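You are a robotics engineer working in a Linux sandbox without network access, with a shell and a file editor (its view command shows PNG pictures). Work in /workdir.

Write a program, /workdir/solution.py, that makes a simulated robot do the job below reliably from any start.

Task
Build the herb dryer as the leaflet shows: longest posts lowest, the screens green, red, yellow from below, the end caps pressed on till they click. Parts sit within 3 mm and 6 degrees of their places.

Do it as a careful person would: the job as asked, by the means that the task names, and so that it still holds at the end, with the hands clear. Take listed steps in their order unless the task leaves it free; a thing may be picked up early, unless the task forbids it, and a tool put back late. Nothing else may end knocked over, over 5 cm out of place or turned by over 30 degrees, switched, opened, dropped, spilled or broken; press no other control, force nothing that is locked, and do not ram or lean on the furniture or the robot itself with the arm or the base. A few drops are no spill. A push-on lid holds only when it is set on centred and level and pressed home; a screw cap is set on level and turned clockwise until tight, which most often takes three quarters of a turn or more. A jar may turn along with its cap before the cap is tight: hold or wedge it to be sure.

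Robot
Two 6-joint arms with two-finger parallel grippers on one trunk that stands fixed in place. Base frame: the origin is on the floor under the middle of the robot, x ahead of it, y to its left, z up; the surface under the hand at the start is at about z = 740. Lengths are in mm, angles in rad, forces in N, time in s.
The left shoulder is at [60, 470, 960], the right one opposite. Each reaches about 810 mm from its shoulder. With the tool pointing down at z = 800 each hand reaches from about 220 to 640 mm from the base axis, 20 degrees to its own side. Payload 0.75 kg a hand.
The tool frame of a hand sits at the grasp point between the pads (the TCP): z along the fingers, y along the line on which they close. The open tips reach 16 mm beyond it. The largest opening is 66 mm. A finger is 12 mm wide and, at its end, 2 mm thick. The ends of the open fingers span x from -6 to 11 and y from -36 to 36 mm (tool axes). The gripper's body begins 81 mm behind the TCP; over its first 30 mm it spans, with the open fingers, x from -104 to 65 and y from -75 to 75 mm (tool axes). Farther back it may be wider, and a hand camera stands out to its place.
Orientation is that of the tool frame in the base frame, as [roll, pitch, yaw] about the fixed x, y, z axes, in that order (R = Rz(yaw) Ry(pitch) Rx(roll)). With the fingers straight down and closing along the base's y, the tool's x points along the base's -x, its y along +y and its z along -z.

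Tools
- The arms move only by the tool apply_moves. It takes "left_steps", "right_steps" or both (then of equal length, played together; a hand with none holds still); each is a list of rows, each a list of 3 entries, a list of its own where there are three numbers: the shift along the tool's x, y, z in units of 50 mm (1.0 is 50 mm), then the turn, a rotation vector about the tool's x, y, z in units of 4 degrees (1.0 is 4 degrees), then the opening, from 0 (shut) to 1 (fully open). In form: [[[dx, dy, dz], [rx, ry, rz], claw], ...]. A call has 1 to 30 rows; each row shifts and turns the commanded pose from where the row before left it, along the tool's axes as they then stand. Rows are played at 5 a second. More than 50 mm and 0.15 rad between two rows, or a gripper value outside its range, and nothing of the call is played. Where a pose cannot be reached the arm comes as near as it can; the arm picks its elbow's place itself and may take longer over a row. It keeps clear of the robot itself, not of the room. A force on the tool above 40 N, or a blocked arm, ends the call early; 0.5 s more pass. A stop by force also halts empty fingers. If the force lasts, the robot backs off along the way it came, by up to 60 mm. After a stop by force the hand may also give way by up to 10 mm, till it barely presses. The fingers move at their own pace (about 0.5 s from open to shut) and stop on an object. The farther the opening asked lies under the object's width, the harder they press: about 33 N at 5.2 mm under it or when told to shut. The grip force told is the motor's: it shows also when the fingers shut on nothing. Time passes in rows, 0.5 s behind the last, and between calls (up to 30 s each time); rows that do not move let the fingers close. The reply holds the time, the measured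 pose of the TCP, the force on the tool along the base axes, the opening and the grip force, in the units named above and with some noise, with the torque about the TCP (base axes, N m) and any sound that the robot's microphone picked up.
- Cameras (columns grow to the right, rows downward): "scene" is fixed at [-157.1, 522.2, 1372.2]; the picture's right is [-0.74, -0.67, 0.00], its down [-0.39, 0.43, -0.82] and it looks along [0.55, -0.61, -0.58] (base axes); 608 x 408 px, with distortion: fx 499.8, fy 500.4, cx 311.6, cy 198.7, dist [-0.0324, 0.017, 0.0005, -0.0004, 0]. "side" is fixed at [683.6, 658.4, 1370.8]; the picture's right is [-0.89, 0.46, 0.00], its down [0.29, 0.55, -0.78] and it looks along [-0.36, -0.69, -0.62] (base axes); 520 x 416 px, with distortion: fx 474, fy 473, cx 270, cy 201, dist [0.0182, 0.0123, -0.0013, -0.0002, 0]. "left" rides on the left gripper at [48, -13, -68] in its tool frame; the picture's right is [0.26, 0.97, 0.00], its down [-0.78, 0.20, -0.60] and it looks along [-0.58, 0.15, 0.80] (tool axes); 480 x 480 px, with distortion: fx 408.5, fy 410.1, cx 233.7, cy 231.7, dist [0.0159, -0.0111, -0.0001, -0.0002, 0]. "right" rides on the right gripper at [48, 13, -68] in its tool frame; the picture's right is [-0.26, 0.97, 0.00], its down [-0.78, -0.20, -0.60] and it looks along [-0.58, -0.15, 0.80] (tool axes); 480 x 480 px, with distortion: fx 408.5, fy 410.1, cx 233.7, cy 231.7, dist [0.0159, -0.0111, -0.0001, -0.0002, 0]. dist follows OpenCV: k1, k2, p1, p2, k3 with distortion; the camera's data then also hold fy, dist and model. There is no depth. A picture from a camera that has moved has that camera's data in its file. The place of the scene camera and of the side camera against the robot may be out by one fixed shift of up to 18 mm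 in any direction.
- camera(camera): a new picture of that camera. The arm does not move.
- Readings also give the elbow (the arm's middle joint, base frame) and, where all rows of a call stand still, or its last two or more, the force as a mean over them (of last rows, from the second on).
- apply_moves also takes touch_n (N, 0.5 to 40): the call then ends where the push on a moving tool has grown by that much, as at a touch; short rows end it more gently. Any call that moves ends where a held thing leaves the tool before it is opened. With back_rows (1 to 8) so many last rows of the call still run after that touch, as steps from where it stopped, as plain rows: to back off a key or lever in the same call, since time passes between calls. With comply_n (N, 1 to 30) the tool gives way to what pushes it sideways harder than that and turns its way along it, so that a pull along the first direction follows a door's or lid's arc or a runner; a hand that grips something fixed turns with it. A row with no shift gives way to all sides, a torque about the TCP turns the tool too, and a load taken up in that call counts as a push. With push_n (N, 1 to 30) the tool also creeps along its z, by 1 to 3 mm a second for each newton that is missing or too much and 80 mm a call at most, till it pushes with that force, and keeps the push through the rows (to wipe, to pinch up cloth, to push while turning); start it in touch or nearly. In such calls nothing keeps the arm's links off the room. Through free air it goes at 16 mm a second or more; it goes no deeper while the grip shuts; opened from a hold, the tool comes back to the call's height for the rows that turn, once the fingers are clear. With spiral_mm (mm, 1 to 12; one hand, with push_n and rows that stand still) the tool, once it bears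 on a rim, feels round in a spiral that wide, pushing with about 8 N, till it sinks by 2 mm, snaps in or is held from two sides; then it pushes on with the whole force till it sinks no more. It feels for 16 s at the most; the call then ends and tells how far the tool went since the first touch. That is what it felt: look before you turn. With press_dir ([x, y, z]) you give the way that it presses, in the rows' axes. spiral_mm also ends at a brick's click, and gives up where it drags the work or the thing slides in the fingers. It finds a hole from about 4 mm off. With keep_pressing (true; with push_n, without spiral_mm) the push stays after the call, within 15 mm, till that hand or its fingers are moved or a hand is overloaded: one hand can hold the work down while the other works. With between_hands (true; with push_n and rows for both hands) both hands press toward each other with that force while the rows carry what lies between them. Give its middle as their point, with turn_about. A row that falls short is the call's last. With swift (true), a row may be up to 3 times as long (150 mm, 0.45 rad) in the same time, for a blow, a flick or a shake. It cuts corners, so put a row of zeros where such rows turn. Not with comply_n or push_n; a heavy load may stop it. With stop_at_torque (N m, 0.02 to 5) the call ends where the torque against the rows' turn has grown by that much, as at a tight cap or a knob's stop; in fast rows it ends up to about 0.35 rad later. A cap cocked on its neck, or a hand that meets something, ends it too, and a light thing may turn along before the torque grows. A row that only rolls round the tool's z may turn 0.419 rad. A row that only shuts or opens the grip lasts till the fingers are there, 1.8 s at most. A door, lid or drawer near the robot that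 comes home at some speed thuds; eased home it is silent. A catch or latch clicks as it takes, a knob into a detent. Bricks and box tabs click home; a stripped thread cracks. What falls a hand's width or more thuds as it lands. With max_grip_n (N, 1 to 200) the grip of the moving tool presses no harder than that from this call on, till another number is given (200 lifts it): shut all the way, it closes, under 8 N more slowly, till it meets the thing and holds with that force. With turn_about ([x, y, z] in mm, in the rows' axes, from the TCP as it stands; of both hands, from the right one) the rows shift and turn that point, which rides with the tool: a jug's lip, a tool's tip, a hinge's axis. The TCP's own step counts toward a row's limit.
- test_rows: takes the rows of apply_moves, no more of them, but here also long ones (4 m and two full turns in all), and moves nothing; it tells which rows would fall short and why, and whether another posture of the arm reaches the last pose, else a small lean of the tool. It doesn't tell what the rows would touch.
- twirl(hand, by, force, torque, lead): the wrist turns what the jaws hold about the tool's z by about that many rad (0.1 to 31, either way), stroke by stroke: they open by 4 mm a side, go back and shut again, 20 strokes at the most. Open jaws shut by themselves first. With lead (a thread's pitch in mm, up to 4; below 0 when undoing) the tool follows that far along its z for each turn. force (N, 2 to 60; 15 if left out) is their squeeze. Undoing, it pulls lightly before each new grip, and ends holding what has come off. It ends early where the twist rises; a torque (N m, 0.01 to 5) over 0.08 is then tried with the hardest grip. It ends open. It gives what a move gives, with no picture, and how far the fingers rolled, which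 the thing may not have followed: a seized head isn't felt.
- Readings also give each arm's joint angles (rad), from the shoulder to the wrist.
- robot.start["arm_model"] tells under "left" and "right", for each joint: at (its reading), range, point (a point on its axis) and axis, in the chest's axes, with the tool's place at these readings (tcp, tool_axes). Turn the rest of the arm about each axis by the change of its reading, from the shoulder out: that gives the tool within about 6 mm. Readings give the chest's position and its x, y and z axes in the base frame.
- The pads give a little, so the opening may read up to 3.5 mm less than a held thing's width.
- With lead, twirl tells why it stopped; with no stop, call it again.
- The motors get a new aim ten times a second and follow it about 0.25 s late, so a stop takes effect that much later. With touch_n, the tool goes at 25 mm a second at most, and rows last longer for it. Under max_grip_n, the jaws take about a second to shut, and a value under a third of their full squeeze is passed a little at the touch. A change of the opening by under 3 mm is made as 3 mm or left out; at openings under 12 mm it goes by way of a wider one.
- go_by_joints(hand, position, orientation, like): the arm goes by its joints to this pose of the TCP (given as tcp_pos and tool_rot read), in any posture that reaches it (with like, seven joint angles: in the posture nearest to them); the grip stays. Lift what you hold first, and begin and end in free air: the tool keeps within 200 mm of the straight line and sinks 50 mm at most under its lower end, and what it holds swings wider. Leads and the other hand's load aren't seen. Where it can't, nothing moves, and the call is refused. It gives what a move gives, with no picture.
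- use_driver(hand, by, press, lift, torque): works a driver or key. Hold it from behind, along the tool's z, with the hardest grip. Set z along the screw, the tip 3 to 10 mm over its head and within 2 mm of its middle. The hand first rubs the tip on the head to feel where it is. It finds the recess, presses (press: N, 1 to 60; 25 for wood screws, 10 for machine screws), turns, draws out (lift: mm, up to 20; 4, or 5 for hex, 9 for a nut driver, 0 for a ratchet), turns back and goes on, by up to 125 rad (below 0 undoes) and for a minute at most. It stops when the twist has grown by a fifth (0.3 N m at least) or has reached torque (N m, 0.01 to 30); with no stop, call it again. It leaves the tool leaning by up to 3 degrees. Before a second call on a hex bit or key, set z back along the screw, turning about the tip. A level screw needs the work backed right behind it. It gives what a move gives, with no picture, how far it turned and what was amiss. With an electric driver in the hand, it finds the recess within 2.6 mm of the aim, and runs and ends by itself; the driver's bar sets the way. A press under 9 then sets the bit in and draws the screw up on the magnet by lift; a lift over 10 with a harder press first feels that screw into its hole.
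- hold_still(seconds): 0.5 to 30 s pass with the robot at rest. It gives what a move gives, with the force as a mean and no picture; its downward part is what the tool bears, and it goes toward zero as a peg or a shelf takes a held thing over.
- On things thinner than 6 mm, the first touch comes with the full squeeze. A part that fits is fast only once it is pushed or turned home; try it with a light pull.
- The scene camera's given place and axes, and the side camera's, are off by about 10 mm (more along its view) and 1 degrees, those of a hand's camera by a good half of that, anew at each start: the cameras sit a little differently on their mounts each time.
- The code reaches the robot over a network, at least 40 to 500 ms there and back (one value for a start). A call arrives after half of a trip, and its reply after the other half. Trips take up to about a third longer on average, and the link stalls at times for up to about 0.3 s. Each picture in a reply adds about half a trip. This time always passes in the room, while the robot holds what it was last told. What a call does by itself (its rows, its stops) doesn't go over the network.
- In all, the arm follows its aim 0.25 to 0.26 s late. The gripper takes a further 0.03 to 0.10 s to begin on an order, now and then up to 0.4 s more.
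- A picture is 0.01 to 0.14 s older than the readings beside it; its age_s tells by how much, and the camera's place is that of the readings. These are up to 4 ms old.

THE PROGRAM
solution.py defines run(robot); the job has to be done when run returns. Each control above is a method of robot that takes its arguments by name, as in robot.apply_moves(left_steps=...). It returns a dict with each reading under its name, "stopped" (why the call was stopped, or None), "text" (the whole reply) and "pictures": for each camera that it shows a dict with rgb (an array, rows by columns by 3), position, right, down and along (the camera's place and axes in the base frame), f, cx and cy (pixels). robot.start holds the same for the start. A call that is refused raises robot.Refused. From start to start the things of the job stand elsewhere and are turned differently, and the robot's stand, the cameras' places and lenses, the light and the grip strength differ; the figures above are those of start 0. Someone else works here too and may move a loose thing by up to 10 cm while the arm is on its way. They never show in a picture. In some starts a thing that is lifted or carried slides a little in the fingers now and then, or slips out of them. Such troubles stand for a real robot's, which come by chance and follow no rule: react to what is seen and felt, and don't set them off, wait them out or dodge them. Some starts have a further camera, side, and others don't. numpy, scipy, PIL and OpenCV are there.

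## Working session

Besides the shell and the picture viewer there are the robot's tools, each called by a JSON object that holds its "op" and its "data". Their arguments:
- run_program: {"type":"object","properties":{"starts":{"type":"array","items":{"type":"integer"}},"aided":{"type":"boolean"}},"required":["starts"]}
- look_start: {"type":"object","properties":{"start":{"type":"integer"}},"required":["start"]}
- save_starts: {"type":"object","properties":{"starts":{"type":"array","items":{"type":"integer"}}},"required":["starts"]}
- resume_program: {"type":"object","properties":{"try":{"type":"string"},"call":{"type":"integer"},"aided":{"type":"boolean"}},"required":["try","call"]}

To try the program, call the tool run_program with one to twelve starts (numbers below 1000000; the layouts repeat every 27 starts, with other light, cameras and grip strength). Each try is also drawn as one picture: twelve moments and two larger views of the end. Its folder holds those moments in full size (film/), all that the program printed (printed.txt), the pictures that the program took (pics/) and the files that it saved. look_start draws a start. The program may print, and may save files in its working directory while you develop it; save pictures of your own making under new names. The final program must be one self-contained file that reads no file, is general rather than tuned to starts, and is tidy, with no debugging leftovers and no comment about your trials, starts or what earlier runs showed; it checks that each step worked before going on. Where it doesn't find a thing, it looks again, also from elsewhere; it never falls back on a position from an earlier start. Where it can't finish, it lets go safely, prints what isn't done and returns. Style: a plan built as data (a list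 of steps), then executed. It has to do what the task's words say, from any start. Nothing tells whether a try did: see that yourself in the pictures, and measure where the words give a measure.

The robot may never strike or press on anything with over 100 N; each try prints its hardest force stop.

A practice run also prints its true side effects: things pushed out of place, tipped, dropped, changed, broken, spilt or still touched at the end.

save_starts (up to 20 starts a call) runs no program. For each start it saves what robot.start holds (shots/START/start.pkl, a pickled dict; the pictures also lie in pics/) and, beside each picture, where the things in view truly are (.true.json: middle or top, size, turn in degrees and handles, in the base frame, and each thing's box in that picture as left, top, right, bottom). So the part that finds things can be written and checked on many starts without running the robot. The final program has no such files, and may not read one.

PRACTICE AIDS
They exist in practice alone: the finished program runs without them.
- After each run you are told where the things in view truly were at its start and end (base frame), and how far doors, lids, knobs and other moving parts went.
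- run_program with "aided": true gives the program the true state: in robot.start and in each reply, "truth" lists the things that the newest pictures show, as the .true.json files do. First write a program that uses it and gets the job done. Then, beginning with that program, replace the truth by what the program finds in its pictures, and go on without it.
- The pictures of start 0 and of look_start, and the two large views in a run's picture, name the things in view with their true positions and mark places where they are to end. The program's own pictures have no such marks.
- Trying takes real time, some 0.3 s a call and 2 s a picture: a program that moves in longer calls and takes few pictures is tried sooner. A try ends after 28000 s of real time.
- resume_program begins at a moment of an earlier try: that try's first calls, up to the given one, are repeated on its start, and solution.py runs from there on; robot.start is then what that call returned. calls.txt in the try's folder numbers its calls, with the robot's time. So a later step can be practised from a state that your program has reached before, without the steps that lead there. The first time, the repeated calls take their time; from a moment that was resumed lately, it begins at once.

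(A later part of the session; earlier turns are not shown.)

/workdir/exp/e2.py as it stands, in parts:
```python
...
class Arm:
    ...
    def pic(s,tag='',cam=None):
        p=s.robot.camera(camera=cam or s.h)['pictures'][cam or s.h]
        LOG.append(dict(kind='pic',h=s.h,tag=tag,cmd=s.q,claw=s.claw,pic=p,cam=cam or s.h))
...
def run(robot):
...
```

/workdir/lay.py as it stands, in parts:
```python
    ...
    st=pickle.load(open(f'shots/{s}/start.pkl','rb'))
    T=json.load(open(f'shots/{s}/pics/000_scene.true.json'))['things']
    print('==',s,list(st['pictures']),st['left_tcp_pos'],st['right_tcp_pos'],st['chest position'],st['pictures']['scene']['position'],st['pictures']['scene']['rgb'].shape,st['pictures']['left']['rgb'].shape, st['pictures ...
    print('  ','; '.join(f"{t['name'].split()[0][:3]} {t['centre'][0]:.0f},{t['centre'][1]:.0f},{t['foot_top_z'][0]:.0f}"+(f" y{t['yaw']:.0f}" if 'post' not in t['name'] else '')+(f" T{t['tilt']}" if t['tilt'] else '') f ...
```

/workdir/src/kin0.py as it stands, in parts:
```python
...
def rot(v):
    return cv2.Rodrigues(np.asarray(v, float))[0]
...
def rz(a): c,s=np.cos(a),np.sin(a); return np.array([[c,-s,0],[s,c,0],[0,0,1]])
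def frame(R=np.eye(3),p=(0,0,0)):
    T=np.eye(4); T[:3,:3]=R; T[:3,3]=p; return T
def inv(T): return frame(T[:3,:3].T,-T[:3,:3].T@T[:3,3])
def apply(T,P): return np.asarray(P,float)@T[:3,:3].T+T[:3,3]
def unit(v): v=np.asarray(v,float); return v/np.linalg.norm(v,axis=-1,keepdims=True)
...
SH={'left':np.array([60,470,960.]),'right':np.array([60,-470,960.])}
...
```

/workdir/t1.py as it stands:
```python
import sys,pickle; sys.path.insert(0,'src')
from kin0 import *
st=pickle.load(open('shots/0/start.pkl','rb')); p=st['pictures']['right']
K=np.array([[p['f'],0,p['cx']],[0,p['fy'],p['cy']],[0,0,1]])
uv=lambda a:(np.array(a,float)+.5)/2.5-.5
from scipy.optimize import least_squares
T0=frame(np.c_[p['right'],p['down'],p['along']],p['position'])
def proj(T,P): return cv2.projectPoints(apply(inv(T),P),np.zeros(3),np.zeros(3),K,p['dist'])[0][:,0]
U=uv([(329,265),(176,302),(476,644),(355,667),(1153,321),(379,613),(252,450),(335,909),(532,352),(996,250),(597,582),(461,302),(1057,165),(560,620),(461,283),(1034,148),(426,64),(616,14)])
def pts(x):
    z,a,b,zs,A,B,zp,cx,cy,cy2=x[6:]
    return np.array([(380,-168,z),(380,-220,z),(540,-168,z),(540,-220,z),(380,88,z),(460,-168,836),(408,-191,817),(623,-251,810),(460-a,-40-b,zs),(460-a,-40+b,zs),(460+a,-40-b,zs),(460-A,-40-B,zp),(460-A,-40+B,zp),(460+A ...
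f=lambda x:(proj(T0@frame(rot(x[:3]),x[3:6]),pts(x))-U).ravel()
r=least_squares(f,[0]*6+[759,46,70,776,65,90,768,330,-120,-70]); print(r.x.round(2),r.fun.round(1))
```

View /workdir/v/a.png

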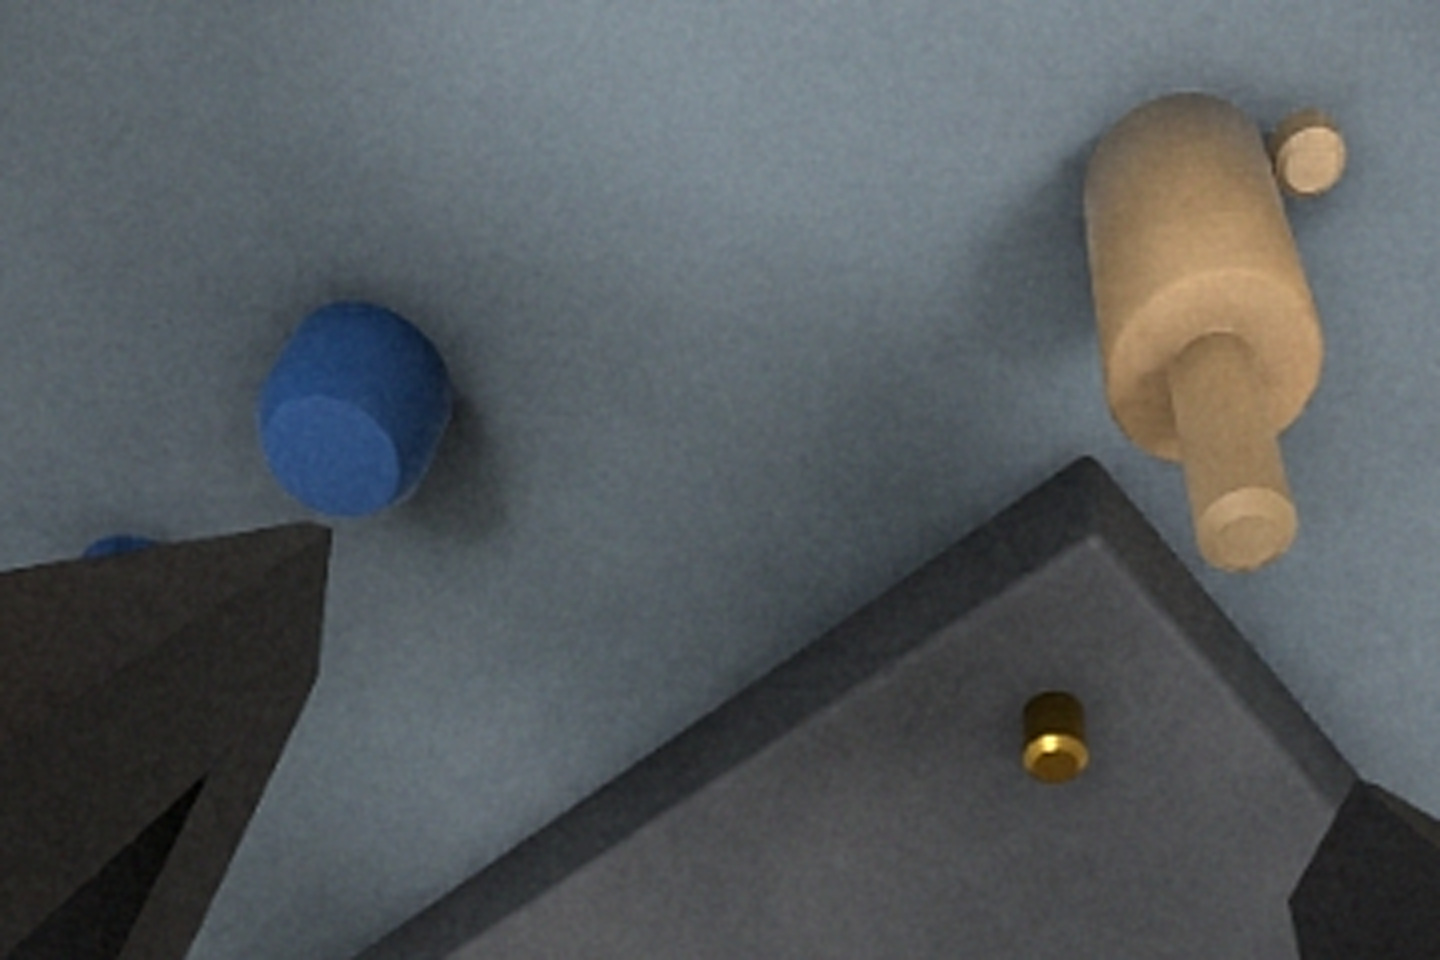

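```bash
cd /workdir; cat >> t1.py <<'E'
U2=uv([(379,613),(252,450),(335,909),(413,475),(298,355),(277,505),(356,790),(122,581),(234,757),(46,427)])
P2=np.array([(460,-168,836),(408,-191,817),(623,-251,810),(460,-168,752),(408,-191,752),(460,-220,752),(623,-251,740),(510-48,-345+72,778),(510+48,-345+72,778),(360+48,-345+72,769)],float)
w=np.array([1,1,1,.3,.3,.3,.1,.5,.5,.3])[:,None]
r=least_squares(lambda x:np.r_[((proj(T0@frame(rot(x[:3]),x[3:6]),P2)-U2)*w).ravel(),x[3:6]/8],[0]*6); print(r.x.round(3),r.fun.round(1))
T=T0@frame(rot(r.x[:3]),r.x[3:6])
def bp(T,u,z):
    d=T[:3,:3]@np.r_[cv2.undistortPoints(np.array([[u]]),K,p['dist'])[0,0],1]; return T[:3,3]+d*(z-T[2,3])/d[2]
for u,z in zip(U,[759]*5+[836,817,810,776,776,776,768,768,768,752,752,772,772]): print(bp(T,u,z).round(1),bp(T0,u,z).round(1))
E
python3 t1.py | tail -21
```

```text
  -5.8   8.9  -4.2   7.9  -3.1  -8.3   4.9  18.   -0.6  -3.9   0.6   3.7]
[ 2.000e-03  5.500e-02  9.000e-03 -2.290e+00 -7.157e+00 -3.646e+00] [ 0.6 -0.1 -0.6  0.  -0.5  0.3 -0.4 -0.4 -0.4  0.2 -0.1 -0.4  0.1 -0.2
  0.3 -1.   0.7  0.4  0.8  0.7 -0.3 -0.9 -0.5]
[ 379.5 -166.   759. ] [ 383.3 -185.5  759. ]
[ 379.2 -217.6  759. ] [ 382.3 -239.1  759. ]
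[ 539.3 -166.1  759. ] [ 544.5 -189.3  759. ]
[ 538.3 -217.6  759. ] [ 544.1 -242.6  759. ]
[463.2  92.9 759. ] [467.8  69.1 759. ]
[ 460.  -168.5  836. ] [ 466.2 -186.6  836. ]
[ 408.1 -190.6  817. ] [ 413.1 -209.3  817. ]
[ 622.6 -250.3  810. ] [ 631.9 -276.9  810. ]
[ 415.9 -109.5  776. ] [ 420.7 -127.7  776. ]
[418.5  35.  776. ] [424.1  15.5 776. ]
[ 509.  -109.5  776. ] [ 513.8 -130.   776. ]
[ 397.7 -127.8  768. ] [ 402.2 -146.3  768. ]
[400.5  55.4 768. ] [406.6  35.4 768. ]
[ 529.1 -128.5  768. ] [ 533.9 -150.1  768. ]
[ 397.3 -128.7  752. ] [ 401.5 -147.9  752. ]
[399.4  54.8 752. ] [405.4  34.2 752. ]
[ 330.5 -116.4  772. ] [ 334.7 -132.9  772. ]
[330.9 -63.6 772. ] [336.1 -79.5 772. ]
```

```bash
cd /workdir; cat > t2.py <<'E'
import sys,pickle; sys.path.insert(0,'src')
from kin0 import *
out=[]
for h in ('left','right'):
    im=np.zeros((960,960,3),np.uint8); rng=np.random.default_rng(0)
    for s in range(14):
        st=pickle.load(open(f'shots/{s}/start.pkl','rb')); p=st['pictures'][h]
        g=cv2.GaussianBlur(p['rgb'].max(2),(0,0),1); g=cv2.resize(g,None,fx=2,fy=2)
        m=cv2.morphologyEx((g<1.55*np.median(g[800:900,20:100])+6).astype(np.uint8),cv2.MORPH_OPEN,np.ones((5,5)))
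        for c in cv2.findContours(m,cv2.RETR_EXTERNAL,cv2.CHAIN_APPROX_NONE)[0]:
            if cv2.contourArea(c)>40000: cv2.drawContours(im,[c],0,rng.integers(80,255,3).tolist(),1)
        if s<6: print(h,p['f'],p['fy'],p['cx'],p['cy'],p['dist'],st[h+'_grip_width'],p['rgb'].mean((0,1)).round())
    out.append(im[250:])
cv2.imwrite('v/a.png',np.hstack(out))
E
python3 t2.py
```

```text
left 408.5 410.1 233.7 231.7 [ 0.0159 -0.0111 -0.0001 -0.0002  0.    ] 66.0 [120. 112.  92.]
left 408.5 410.1 233.7 231.7 [ 0.0159 -0.0111 -0.0001 -0.0002  0.    ] 66.0 [98. 94. 83.]
left 408.5 410.1 233.7 231.7 [ 0.0159 -0.0111 -0.0001 -0.0002  0.    ] 65.9 [106. 107.  94.]
left 408.5 410.1 233.7 231.7 [ 0.0159 -0.0111 -0.0001 -0.0002  0.    ] 65.9 [110. 102.  86.]
left 408.5 410.1 233.7 231.7 [ 0.0159 -0.0111 -0.0001 -0.0002  0.    ] 65.9 [115. 113.  98.]
left 408.5 410.1 233.7 231.7 [ 0.0159 -0.0111 -0.0001 -0.0002  0.    ] 66.0 [109. 101.  88.]
right 408.5 410.1 233.7 231.7 [ 0.0159 -0.0111 -0.0001 -0.0002  0.    ] 66.0 [93. 90. 83.]
right 408.5 410.1 233.7 231.7 [ 0.0159 -0.0111 -0.0001 -0.0002  0.    ] 66.0 [76. 79. 81.]
right 408.5 410.1 233.7 231.7 [ 0.0159 -0.0111 -0.0001 -0.0002  0.    ] 65.9 [103. 100.  95.]
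right 408.5 410.1 233.7 231.7 [ 0.0159 -0.0111 -0.0001 -0.0002  0.    ] 65.9 [94. 97. 98.]
right 408.5 410.1 233.7 231.7 [ 0.0159 -0.0111 -0.0001 -0.0002  0.    ] 65.9 [90. 85. 80.]
right 408.5 410.1 233.7 231.7 [ 0.0159 -0.0111 -0.0001 -0.0002  0.    ] 66.0 [88. 88. 87.]
```

View /workdir/v/a.png

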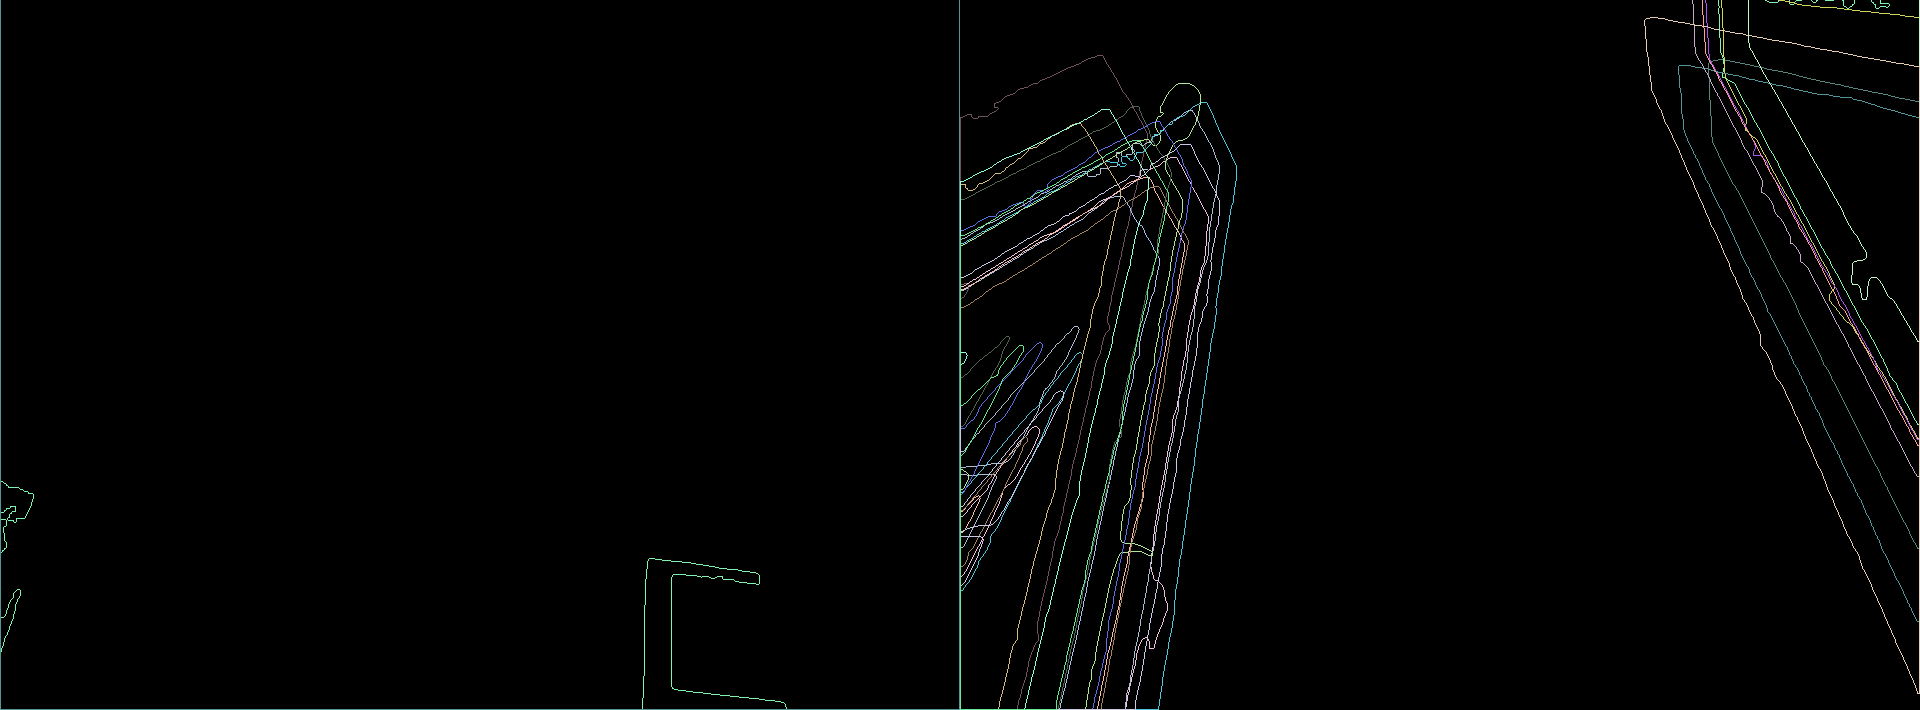

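```bash
cd /workdir; cat > src/vis0.py <<'E'
from kin0 import *
class View:
    def __init__(s,pic):
        s.rgb=pic['rgb']; s.h,s.w=s.rgb.shape[:2]
        s.f=np.array([pic['f'],pic.get('fy',pic['f'])]); s.c=np.array([pic['cx'],pic['cy']]); s.k=np.array(pic.get('dist',np.zeros(5)),float)
        u,_,vt=np.linalg.svd(np.c_[pic['right'],pic['down'],pic['along']]); s.read=frame(u@vt,pic['position'])
        s.img=cv2.GaussianBlur(s.rgb.astype(np.float32),(0,0),0.7); s.free=np.ones((s.h,s.w),bool); s._maps=None
    def project(s,P):
        z=np.maximum(P[...,2],1.); x=np.clip(P[...,0]/z,-1.3,1.3); y=np.clip(P[...,1]/z,-1.3,1.3); r2=x*x+y*y; k1,k2,p1,p2,k3=s.k
        g=1+r2*(k1+r2*(k2+r2*k3))
        return np.stack([x*g+2*p1*x*y+p2*(r2+2*x*x),y*g+p1*(r2+2*y*y)+2*p2*x*y],-1)*s.f+s.c
    def rays(s,uv):
        K=np.array([[s.f[0],0,s.c[0]],[0,s.f[1],s.c[1]],[0,0,1]])
        xy=cv2.undistortPoints(np.asarray(uv,float).reshape(-1,1,2),K,s.k)[:,0]; return np.c_[xy,np.ones(len(xy))]
    def sample(s,uv,img=None):
        uv=uv.astype(np.float32); sh=uv.shape[:-1]; uv=uv.reshape(sh[0],-1,2)
        return cv2.remap(s.img if img is None else img,uv,None,cv2.INTER_LINEAR,borderMode=cv2.BORDER_REPLICATE).reshape(sh+(-1,))
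    def inside(s,uv,m=3):
        ok=(uv[...,0]>m)&(uv[...,0]<s.w-1-m)&(uv[...,1]>m)&(uv[...,1]<s.h-1-m)
        i=np.clip(np.round(uv).astype(int),0,[s.w-1,s.h-1]); return ok&s.free[i[...,1],i[...,0]]
    def maps(s):
        if s._maps is None:
            g=cv2.GaussianBlur(s.img,(0,0),1.0); gx=cv2.Sobel(g,cv2.CV_32F,1,0)/8; gy=cv2.Sobel(g,cv2.CV_32F,0,1)/8
            xx,xy,yy=(gx*gx).sum(2),(gx*gy).sum(2),(gy*gy).sum(2); t=xx+yy; st=np.sqrt(t); st=st/(st+3)
            s._maps=np.array([st*((xx-yy)*np.cos(2*a)+2*xy*np.sin(2*a))/(t+0.3)*s.free for a in np.arange(8)*np.pi/8],np.float32)
        return s._maps
    def edges(s,uv,n,reach):
        d=np.arange(-reach-2,reach+2.01,0.5); t=np.c_[-n[:,1],n[:,0]]
        pr=sum(s.sample(uv[:,None]+d[None,:,None]*n[:,None]+a*t[:,None]) for a in (-1,0,1))/3
        g=np.linalg.norm(pr[:,3:]-pr[:,:-3],axis=2)/1.5; dd=(d[3:]+d[:-3])/2
        pk=(g[:,1:-1]>=g[:,:-2])&(g[:,1:-1]>g[:,2:])
        sc=pk*np.sqrt(g[:,1:-1])*np.exp(-0.5*(dd[1:-1]/(0.8*reach+0.5))**2); i=sc.argmax(1)+1; r=np.arange(len(uv))
        a,b,c=g[r,i-1],g[r,i],g[r,i+1]
        return dd[i]+0.5*np.clip(0.5*(a-c)/np.minimum(a-2*b+c,-1e-6),-.5,.5),b*pk[r,i-1]
def lathe(profile,eye,step,creases=()):
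    """outline samples (points, tangents) of a solid of revolution seen from eye"""
    pr=np.array(profile,float); rho=np.hypot(eye[0],eye[1])+1e-9; a0=np.arctan2(eye[1],eye[0]); d=np.diff(pr,axis=0); P=[];T=[]
    for (r,z),(dr,dz) in zip(pr,d):
        if dz>0 and abs(c:=(r+dr/dz*(eye[2]-z))/rho)<1:
            n=max(1,int(round(dz/step))); t=(np.arange(n)+.5)/n
            for a in (a0+np.arccos(c),a0-np.arccos(c)):
                P.append(np.c_[(r+dr*t)*np.cos(a),(r+dr*t)*np.sin(a),z+dz*t]); T.append(np.tile(unit([dr*np.cos(a),dr*np.sin(a),dz]),(n,1)))
    for i in range(1,len(pr)-1):
        r,z=pr[i]; n=max(8,int(2*np.pi*r/step)); a=(np.arange(n)+.5)*2*np.pi/n
        f=[d[j,1]*(rho*np.cos(a)-r)-d[j,0]*(eye[2]-z)>0 for j in (i-1,i)]
        convex=d[i-1,0]*d[i,1]-d[i-1,1]*d[i,0]>0
        a=a[((f[0]!=f[1])&convex)|(f[0]&f[1]&(i in creases))]+a0
        P.append(np.c_[r*np.cos(a),r*np.sin(a),np.full(len(a),z)]); T.append(np.c_[-np.sin(a),np.cos(a),0*a])
    return np.vstack(P),np.vstack(T)
def hid_cyl(eye,P,r,z0,z1):
    d=P-eye; a=d[:,0]**2+d[:,1]**2+1e-12; b=(eye[0]*d[:,0]+eye[1]*d[:,1])/a; q=b*b-(eye[0]**2+eye[1]**2-r*r)/a; w=np.sqrt(np.maximum(q,0))
    dz=np.where(np.abs(d[:,2])<1e-9,1e-9,d[:,2]); t0,t1=(z0-eye[2])/dz,(z1-eye[2])/dz
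    return (q>0)&(np.maximum(np.maximum(-b-w,np.minimum(t0,t1)),0)<np.minimum(np.minimum(-b+w,np.maximum(t0,t1)),1))
def hid_box(eye,P,lo,hi):
    d=P-eye; d=np.where(np.abs(d)<1e-9,1e-9,d); t0,t1=(np.array(lo)-eye)/d,(np.array(hi)-eye)/d
    return np.maximum(np.minimum(t0,t1).max(1),0)<np.minimum(np.maximum(t0,t1).min(1),1)
def draw(view,uv,name,s=2,col=None):
    im=cv2.resize(view.rgb[...,::-1],None,fx=s,fy=s,interpolation=cv2.INTER_CUBIC).copy()
    for k,p in enumerate(uv): cv2.circle(im,tuple(np.round((p+.5)*s-.5).astype(int).tolist()),1,(0,255,0) if col is None or col[k] else (0,0,255),-1)
    if name: cv2.imwrite(name,im)
    return im
E
cat > ba.py <<'E'
# offline bundle adjustment of the kit's geometry and true camera poses
import sys,pickle,json; sys.path.insert(0,'src')
from vis0 import *
G=dict(pcx=460.,pcy=-40.,pa=65.,pb=92.,ph=16.,sa=46.5,sb=72.,sr=4.,sh=8.,sc=1.3,lb=60.,mb=46.,sbb=31.,spr=4.,spc=1.3,br=10.,gr=4.,gh=7.,gc=1.,cr=11.,cr2=8.,ch=20.,ch2=14.,cx=330.,cy0=-118.,cy1=-66.,cy2=-14.,cx3=330.,cy3=140.)
def seg(a,b,n):
    a,b=np.array(a,float),np.array(b,float); t=(np.arange(n)+.5)/n; return a+t[:,None]*(b-a),np.tile(unit(b-a),(n,1))
def solids(g,truth,off):
    S=[]; o=np.r_[off,0]
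    for sx in(-1,1):
        for sy in(-1,1): S.append(('stud',np.array([g['pcx']+sx*g['sa'],g['pcy']+sy*g['sb'],752+g['ph']])+o,[(0,0),(g['sr'],0),(g['sr'],g['sh']-g['sc']),(g['sr']-g['sc'],g['sh']),(0,g['sh'])]))
    for x,y in [(380,-168),(380,-220),(540,-168),(540,-220),(380,88),(460,88),(460,140),(540,140)]:
        S.append(('peg',np.array([x,y,752.])+o,[(0,0),(g['gr'],0),(g['gr'],g['gh']-g['gc']),(g['gr']-g['gc'],g['gh']),(0,g['gh'])]))
    for t in truth:
        if 'post' in t['name'] and not t['tilt']:
            k=t['name'][0]; b,L={'l':(g['lb'],84),'m':(g['mb'],70),'s':(g['sbb'],g.get('sl',65))}[k]
            S.append((k,np.r_[t['centre'][:2],t['foot_top_z'][0]],[(0,0),(g['br'],0),(g['br'],b),(g['spr'],b),(g['spr'],L-g['spc']),(g['spr']-g['spc'],L),(0,L)]))
    for x,y in [(g['cx'],g['cy0']),(g['cx'],g['cy1']),(g['cx'],g['cy2']),(g['cx3'],g['cy3'])]:
        S.append(('cap',np.array([x,y,752.])+o,[(0,0),(g['cr'],0),(g['cr'],g['ch2']),(g['cr2'],g['ch']),(0,g['ch'])]))
    return S
def lines(g,truth,off):
    L=[]; c=np.array([g['pcx']+off[0],g['pcy']+off[1],752]); 
    def box(c,a,b,h,bottom):
        C=[c+np.array([sx*a,sy*b,0]) for sx,sy in((-1,-1),(1,-1),(1,1),(-1,1))]
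        for i in range(4):
            L.append((C[i]+[0,0,h],C[(i+1)%4]+[0,0,h]))
            if bottom: L.append((C[i],C[(i+1)%4]))
    box(c,g['pa'],g['pb'],g['ph'],True); B=[(c-[g['pa'],g['pb'],0],c+[g['pa'],g['pb'],g['ph']])]
    for t in truth:
        if 'screen' in t['name']:
            c=np.r_[t['centre'][:2],760]; box(c,57,81,18,False); B.append((c-[57,81,0],c+[57,81,18]))
    return L,B
def samples(g,truth,off,eye,keep=None):
    """keep: reuse sample layout (angles etc.) so that parameters can be differentiated"""
    S=solids(g,truth,off); L,B=lines(g,truth,off); P=[];T=[];K=[]
    for k,c,pr in S:
        p,t=lathe(pr,eye-c,2.0); P.append(p+c); T.append(t); K+=[k]*len(p)
    for a,b in L:
        p,t=seg(a,b,40); P.append(p); T.append(t); K+=['line']*40
    P,T=np.vstack(P),np.vstack(T); ok=np.ones(len(P),bool)
    for k,c,pr in S:
        for (r0,z0),(r1,z1) in zip(pr,pr[1:]):
            if z1>z0: ok&=~hid_cyl(eye-c,P-c,min(r0,r1)-.3,z0-.5*(z0>0)+.2,z1-.2)
    for lo,hi in B: ok&=~hid_box(eye,P,lo+.3,hi-.3)
    return P[ok],T[ok],np.array(K)[ok]
def look(v,C,P,T):
    Pc=apply(inv(C),P); uv=v.project(Pc); d=v.project(Pc+0.05*T@C[:3,:3])-uv; n=unit(np.c_[d[:,1],-d[:,0]]+1e-12)
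    return Pc,uv,n,v.inside(uv)&(Pc[:,2]>30)
def localise(v,C,g,truth,off,search=60):
    P,T,K=samples(g,truth,off,C[:3,3])
    if search:
        best=None; M=np.pad(np.array([cv2.GaussianBlur(m,(0,0),1.5) for m in v.maps()]),((0,0),(search,search),(search,search)))
        for roll in np.radians([-3,-1.5,0,1.5,3]):
          for dz in(-12,0,12):
            C1=C@frame(rz(roll),[0,0,dz]); Pc,uv,n,ok=look(v,C1,P,T); k=np.round(np.arctan2(n[:,1],n[:,0])/(np.pi/8)).astype(int)%8; sc=0
            for (x,y),b in zip(np.round(uv[ok]).astype(int),k[ok]): sc=sc+M[b,y:y+2*search+1,x:x+2*search+1]
            j,i=np.unravel_index(sc.argmax(),sc.shape)
            if best is None or sc.max()>best[0]: best=(sc.max(),C1@frame(rot([(j-search)/410,-(i-search)/410,0])))
        C=best[1]
    for reach in ((8,8,6,6,4,3,3,2,2) if search else (3,2,2)):
        P,T,K=samples(g,truth,off,C[:3,3]); Pc,uv,n,ok=look(v,C,P,T); Pc,uv,n,P,K=Pc[ok],uv[ok],n[ok],P[ok],K[ok]
        e,st=v.edges(uv,n,reach); w0=np.minimum(st/6,1)**2*np.where(np.isin(K,['m','s']),.3,1)
        gr=np.c_[n*v.f/Pc[:,2:],-(n*v.f*Pc[:,:2]).sum(1)/Pc[:,2]**2]; J=-np.c_[np.cross(Pc,gr),gr]; x=np.zeros(6)
        for it in range(4):
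            r=e-J@x; w=w0/(1+(r/(0.2*reach+.1))**2); H=J.T@(w[:,None]*J)+np.diag([100]*3+[.01]*3); x=np.linalg.solve(H,J.T@(w*e))
        C=C@frame(rot(x[:3]),x[3:])
    good=(np.abs(r)<1)&(st>2)
    return C,dict(P=P,uv=uv,n=n,e=r,w=w,K=K,good=good,H=H,J=J,gr=gr)
def load(run):
    L=pickle.load(open(f'runs/{run}/log.pkl','rb')); s=int(run.split('start')[1]); truth=json.load(open(f'shots/{s}/pics/000_scene.true.json'))['things']
    off=np.array([t for t in truth if 'green' in t['name']][0]['centre'][:2])-[360,265]; D=[]
    for i,l in enumerate(L):
        if l['kind']=='pic':
            v=View(l['pic']); D.append(dict(v=v,h=l['h'],r=L[i-1]['r'],cmd=l['cmd'],prev=L[i-3]['cmd']))
    for h in SH:
        vs=[d['v'] for d in D if d['h']==h]; mx=np.max([cv2.GaussianBlur(v.rgb.max(2),(0,0),1) for v in vs],0)
        fr=cv2.dilate((mx<0.55*np.median(mx[:200])).astype(np.uint8),np.ones((9,9)))==0
        for v in vs: v.free=fr
    return D,truth,off
if __name__=='__main__':
    D,truth,off=load('004_start0'); ims=[]
    for k,d in enumerate(D):
        d['C'],o=localise(d['v'],d['v'].read,G,truth,off); E=inv(d['v'].read)@d['C']
        if k%9==0: ims.append(draw(d['v'],o['uv'],None,1,o['good']))
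        print(f"{o['good'].mean():.2f}",end=' ')
    cv2.imwrite('v/a.png',np.vstack([np.hstack(ims[:3]),np.hstack(ims[3:6])]))
E
time python3 ba.py
```

```text
0.76 0.61 0.61 0.69 0.54 0.66 0.61 0.71 0.64 0.56 0.69 0.64 0.72 0.62 0.63 0.59 0.63 0.57 0.59 0.69 0.74 0.51 0.69 0.73 0.70 0.71 0.64 0.61 0.58 0.58 0.69 0.60 0.67 0.68 0.60 0.64 0.64 0.79 0.70 0.64 0.59 0.74 0.51 0.56 0.59 0.67 0.76 0.68 0.62 0.60 0.58 0.54 
real	0m18.606s
user	0m18.021s
sys	0m0.521s
```

View /workdir/v/a.png

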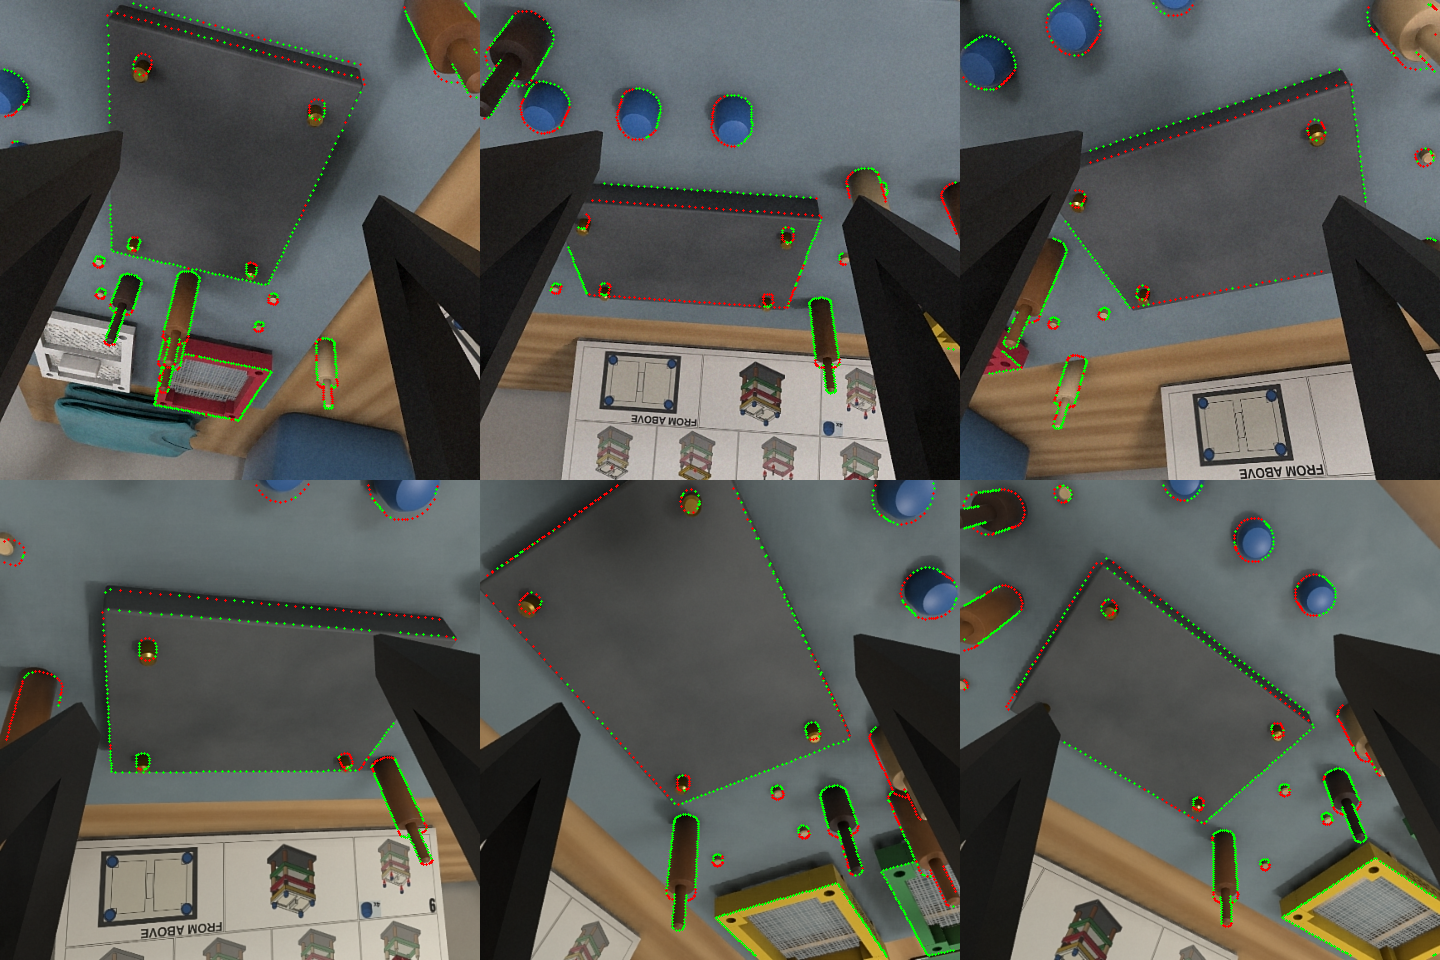

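```bash
cd /workdir; cat > ba2.py <<'E'
from ba import *
from scipy.spatial import cKDTree
G.update(ph=18,sh=10,gh=9,lb=58,mb=44,sbb=30,sl=65)
sets=[load('004_start0'),load('004_start7')]
keys=list(G)
for it in range(5):
    A=np.eye(len(keys))*1.; b=np.zeros(len(keys)); gd=[]
    for D,truth,off in sets:
      for k,d in enumerate(D):
        if k%2 and it<4: continue
        d['C'],o=localise(d['v'],d.get('C',d['v'].read),G,truth,off,60 if it<2 or 'C' not in d else 0); gd.append(o['good'].mean())
        e,st=d['v'].edges(o['uv'],o['n'],4 if it<3 else 2); w=np.minimum(st/6,1)**2/(1+(e/[1.5,1.2,.8,.5,.4][it])**2)*np.where(np.isin(o['K'],['m','s']),.3,1)
        Jg=[]
        for key in keys:
            P=samples({**G,key:G[key]+.01},truth,off,d['C'][:3,3])[0]; dist,i=cKDTree(P).query(o['P'])
            Jg.append((((P[i]-o['P'])@d['C'][:3,:3])*o['gr']).sum(1)/.01*(dist<.05))
        J=np.c_[o['J'],np.array(Jg).T]; H=J.T@(w[:,None]*J); g=J.T@(w*e); S=H[6:,:6]@np.linalg.inv(H[:6,:6])
        A+=H[6:,6:]-S@H[:6,6:]; b+=g[6:]-S@g[:6]
    x=np.linalg.solve(A,b)*1.3
    for k,v in zip(keys,x): G[k]+=v
    print(np.mean(gd).round(2),{k:round(float(v),2) for k,v in G.items()},flush=True)
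pickle.dump(G,open('G.pkl','wb'))
E
time python3 ba2.py
```

```text
0.67 {'pcx': 460.59, 'pcy': -40.36, 'pa': 65.18, 'pb': 91.27, 'ph': 18.14, 'sa': 46.4, 'sb': 71.32, 'sr': 3.62, 'sh': 9.4, 'sc': 0.42, 'lb': 56.48, 'mb': 42.52, 'sbb': 27.96, 'spr': 3.87, 'spc': 1.2, 'br': 9.74, 'gr': 3.2, 'gh': 4.66, 'gc': -0.45, 'cr': 10.59, 'cr2': 7.97, 'ch': 18.63, 'ch2': 13.15, 'cx': 329.99, 'cy0': -118.14, 'cy1': -66.21, 'cy2': -14.16, 'cx3': 331.39, 'cy3': 140.18, 'sl': 64.77}
0.82 {'pcx': 460.38, 'pcy': -40.53, 'pa': 64.89, 'pb': 90.36, 'ph': 18.55, 'sa': 46.2, 'sb': 70.59, 'sr': 3.45, 'sh': 8.87, 'sc': -0.29, 'lb': 55.51, 'mb': 41.36, 'sbb': 27.35, 'spr': 3.89, 'spc': 1.6, 'br': 9.79, 'gr': 3.24, 'gh': 4.82, 'gc': -0.34, 'cr': 10.32, 'cr2': 8.01, 'ch': 18.51, 'ch2': 13.13, 'cx': 330.1, 'cy0': -118.23, 'cy1': -66.24, 'cy2': -14.19, 'cx3': 332.25, 'cy3': 140.09, 'sl': 64.77}
0.88 {'pcx': 460.22, 'pcy': -40.26, 'pa': 64.77, 'pb': 89.9, 'ph': 18.78, 'sa': 46.08, 'sb': 70.31, 'sr': 3.49, 'sh': 8.79, 'sc': -0.39, 'lb': 55.44, 'mb': 41.27, 'sbb': 27.32, 'spr': 3.89, 'spc': 1.77, 'br': 9.8, 'gr': 3.29, 'gh': 4.75, 'gc': -0.44, 'cr': 10.32, 'cr2': 8.05, 'ch': 18.45, 'ch2': 12.92, 'cx': 330.15, 'cy0': -118.22, 'cy1': -66.16, 'cy2': -14.1, 'cx3': 332.66, 'cy3': 140.38, 'sl': 64.88}
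0.89 {'pcx': 460.18, 'pcy': -40.11, 'pa': 64.74, 'pb': 89.75, 'ph': 18.82, 'sa': 46.05, 'sb': 70.21, 'sr': 3.59, 'sh': 8.71, 'sc': -0.51, 'lb': 55.37, 'mb': 41.28, 'sbb': 27.27, 'spr': 3.89, 'spc': 1.86, 'br': 9.81, 'gr': 3.4, 'gh': 4.67, 'gc': -0.56, 'cr': 10.33, 'cr2': 8.1, 'ch': 18.34, 'ch2': 12.83, 'cx': 330.16, 'cy0': -118.17, 'cy1': -66.1, 'cy2': -14.05, 'cx3': 332.8, 'cy3': 140.65, 'sl': 64.93}
0.9 {'pcx': 460.16, 'pcy': -40.03, 'pa': 64.73, 'pb': 89.71, 'ph': 18.81, 'sa': 46.03, 'sb': 70.15, 'sr': 3.66, 'sh': 8.61, 'sc': -0.64, 'lb': 55.34, 'mb': 41.32, 'sbb': 27.24, 'spr': 3.9, 'spc': 1.9, 'br': 9.8, 'gr': 3.47, 'gh': 4.6, 'gc': -0.72, 'cr': 10.33, 'cr2': 8.09, 'ch': 18.31, 'ch2': 12.76, 'cx': 330.15, 'cy0': -118.15, 'cy1': -66.09, 'cy2': -14.02, 'cx3': 332.92, 'cy3': 140.79, 'sl': 64.95}
real	3m43.465s
user	4m3.149s
sys	0m1.060s
```

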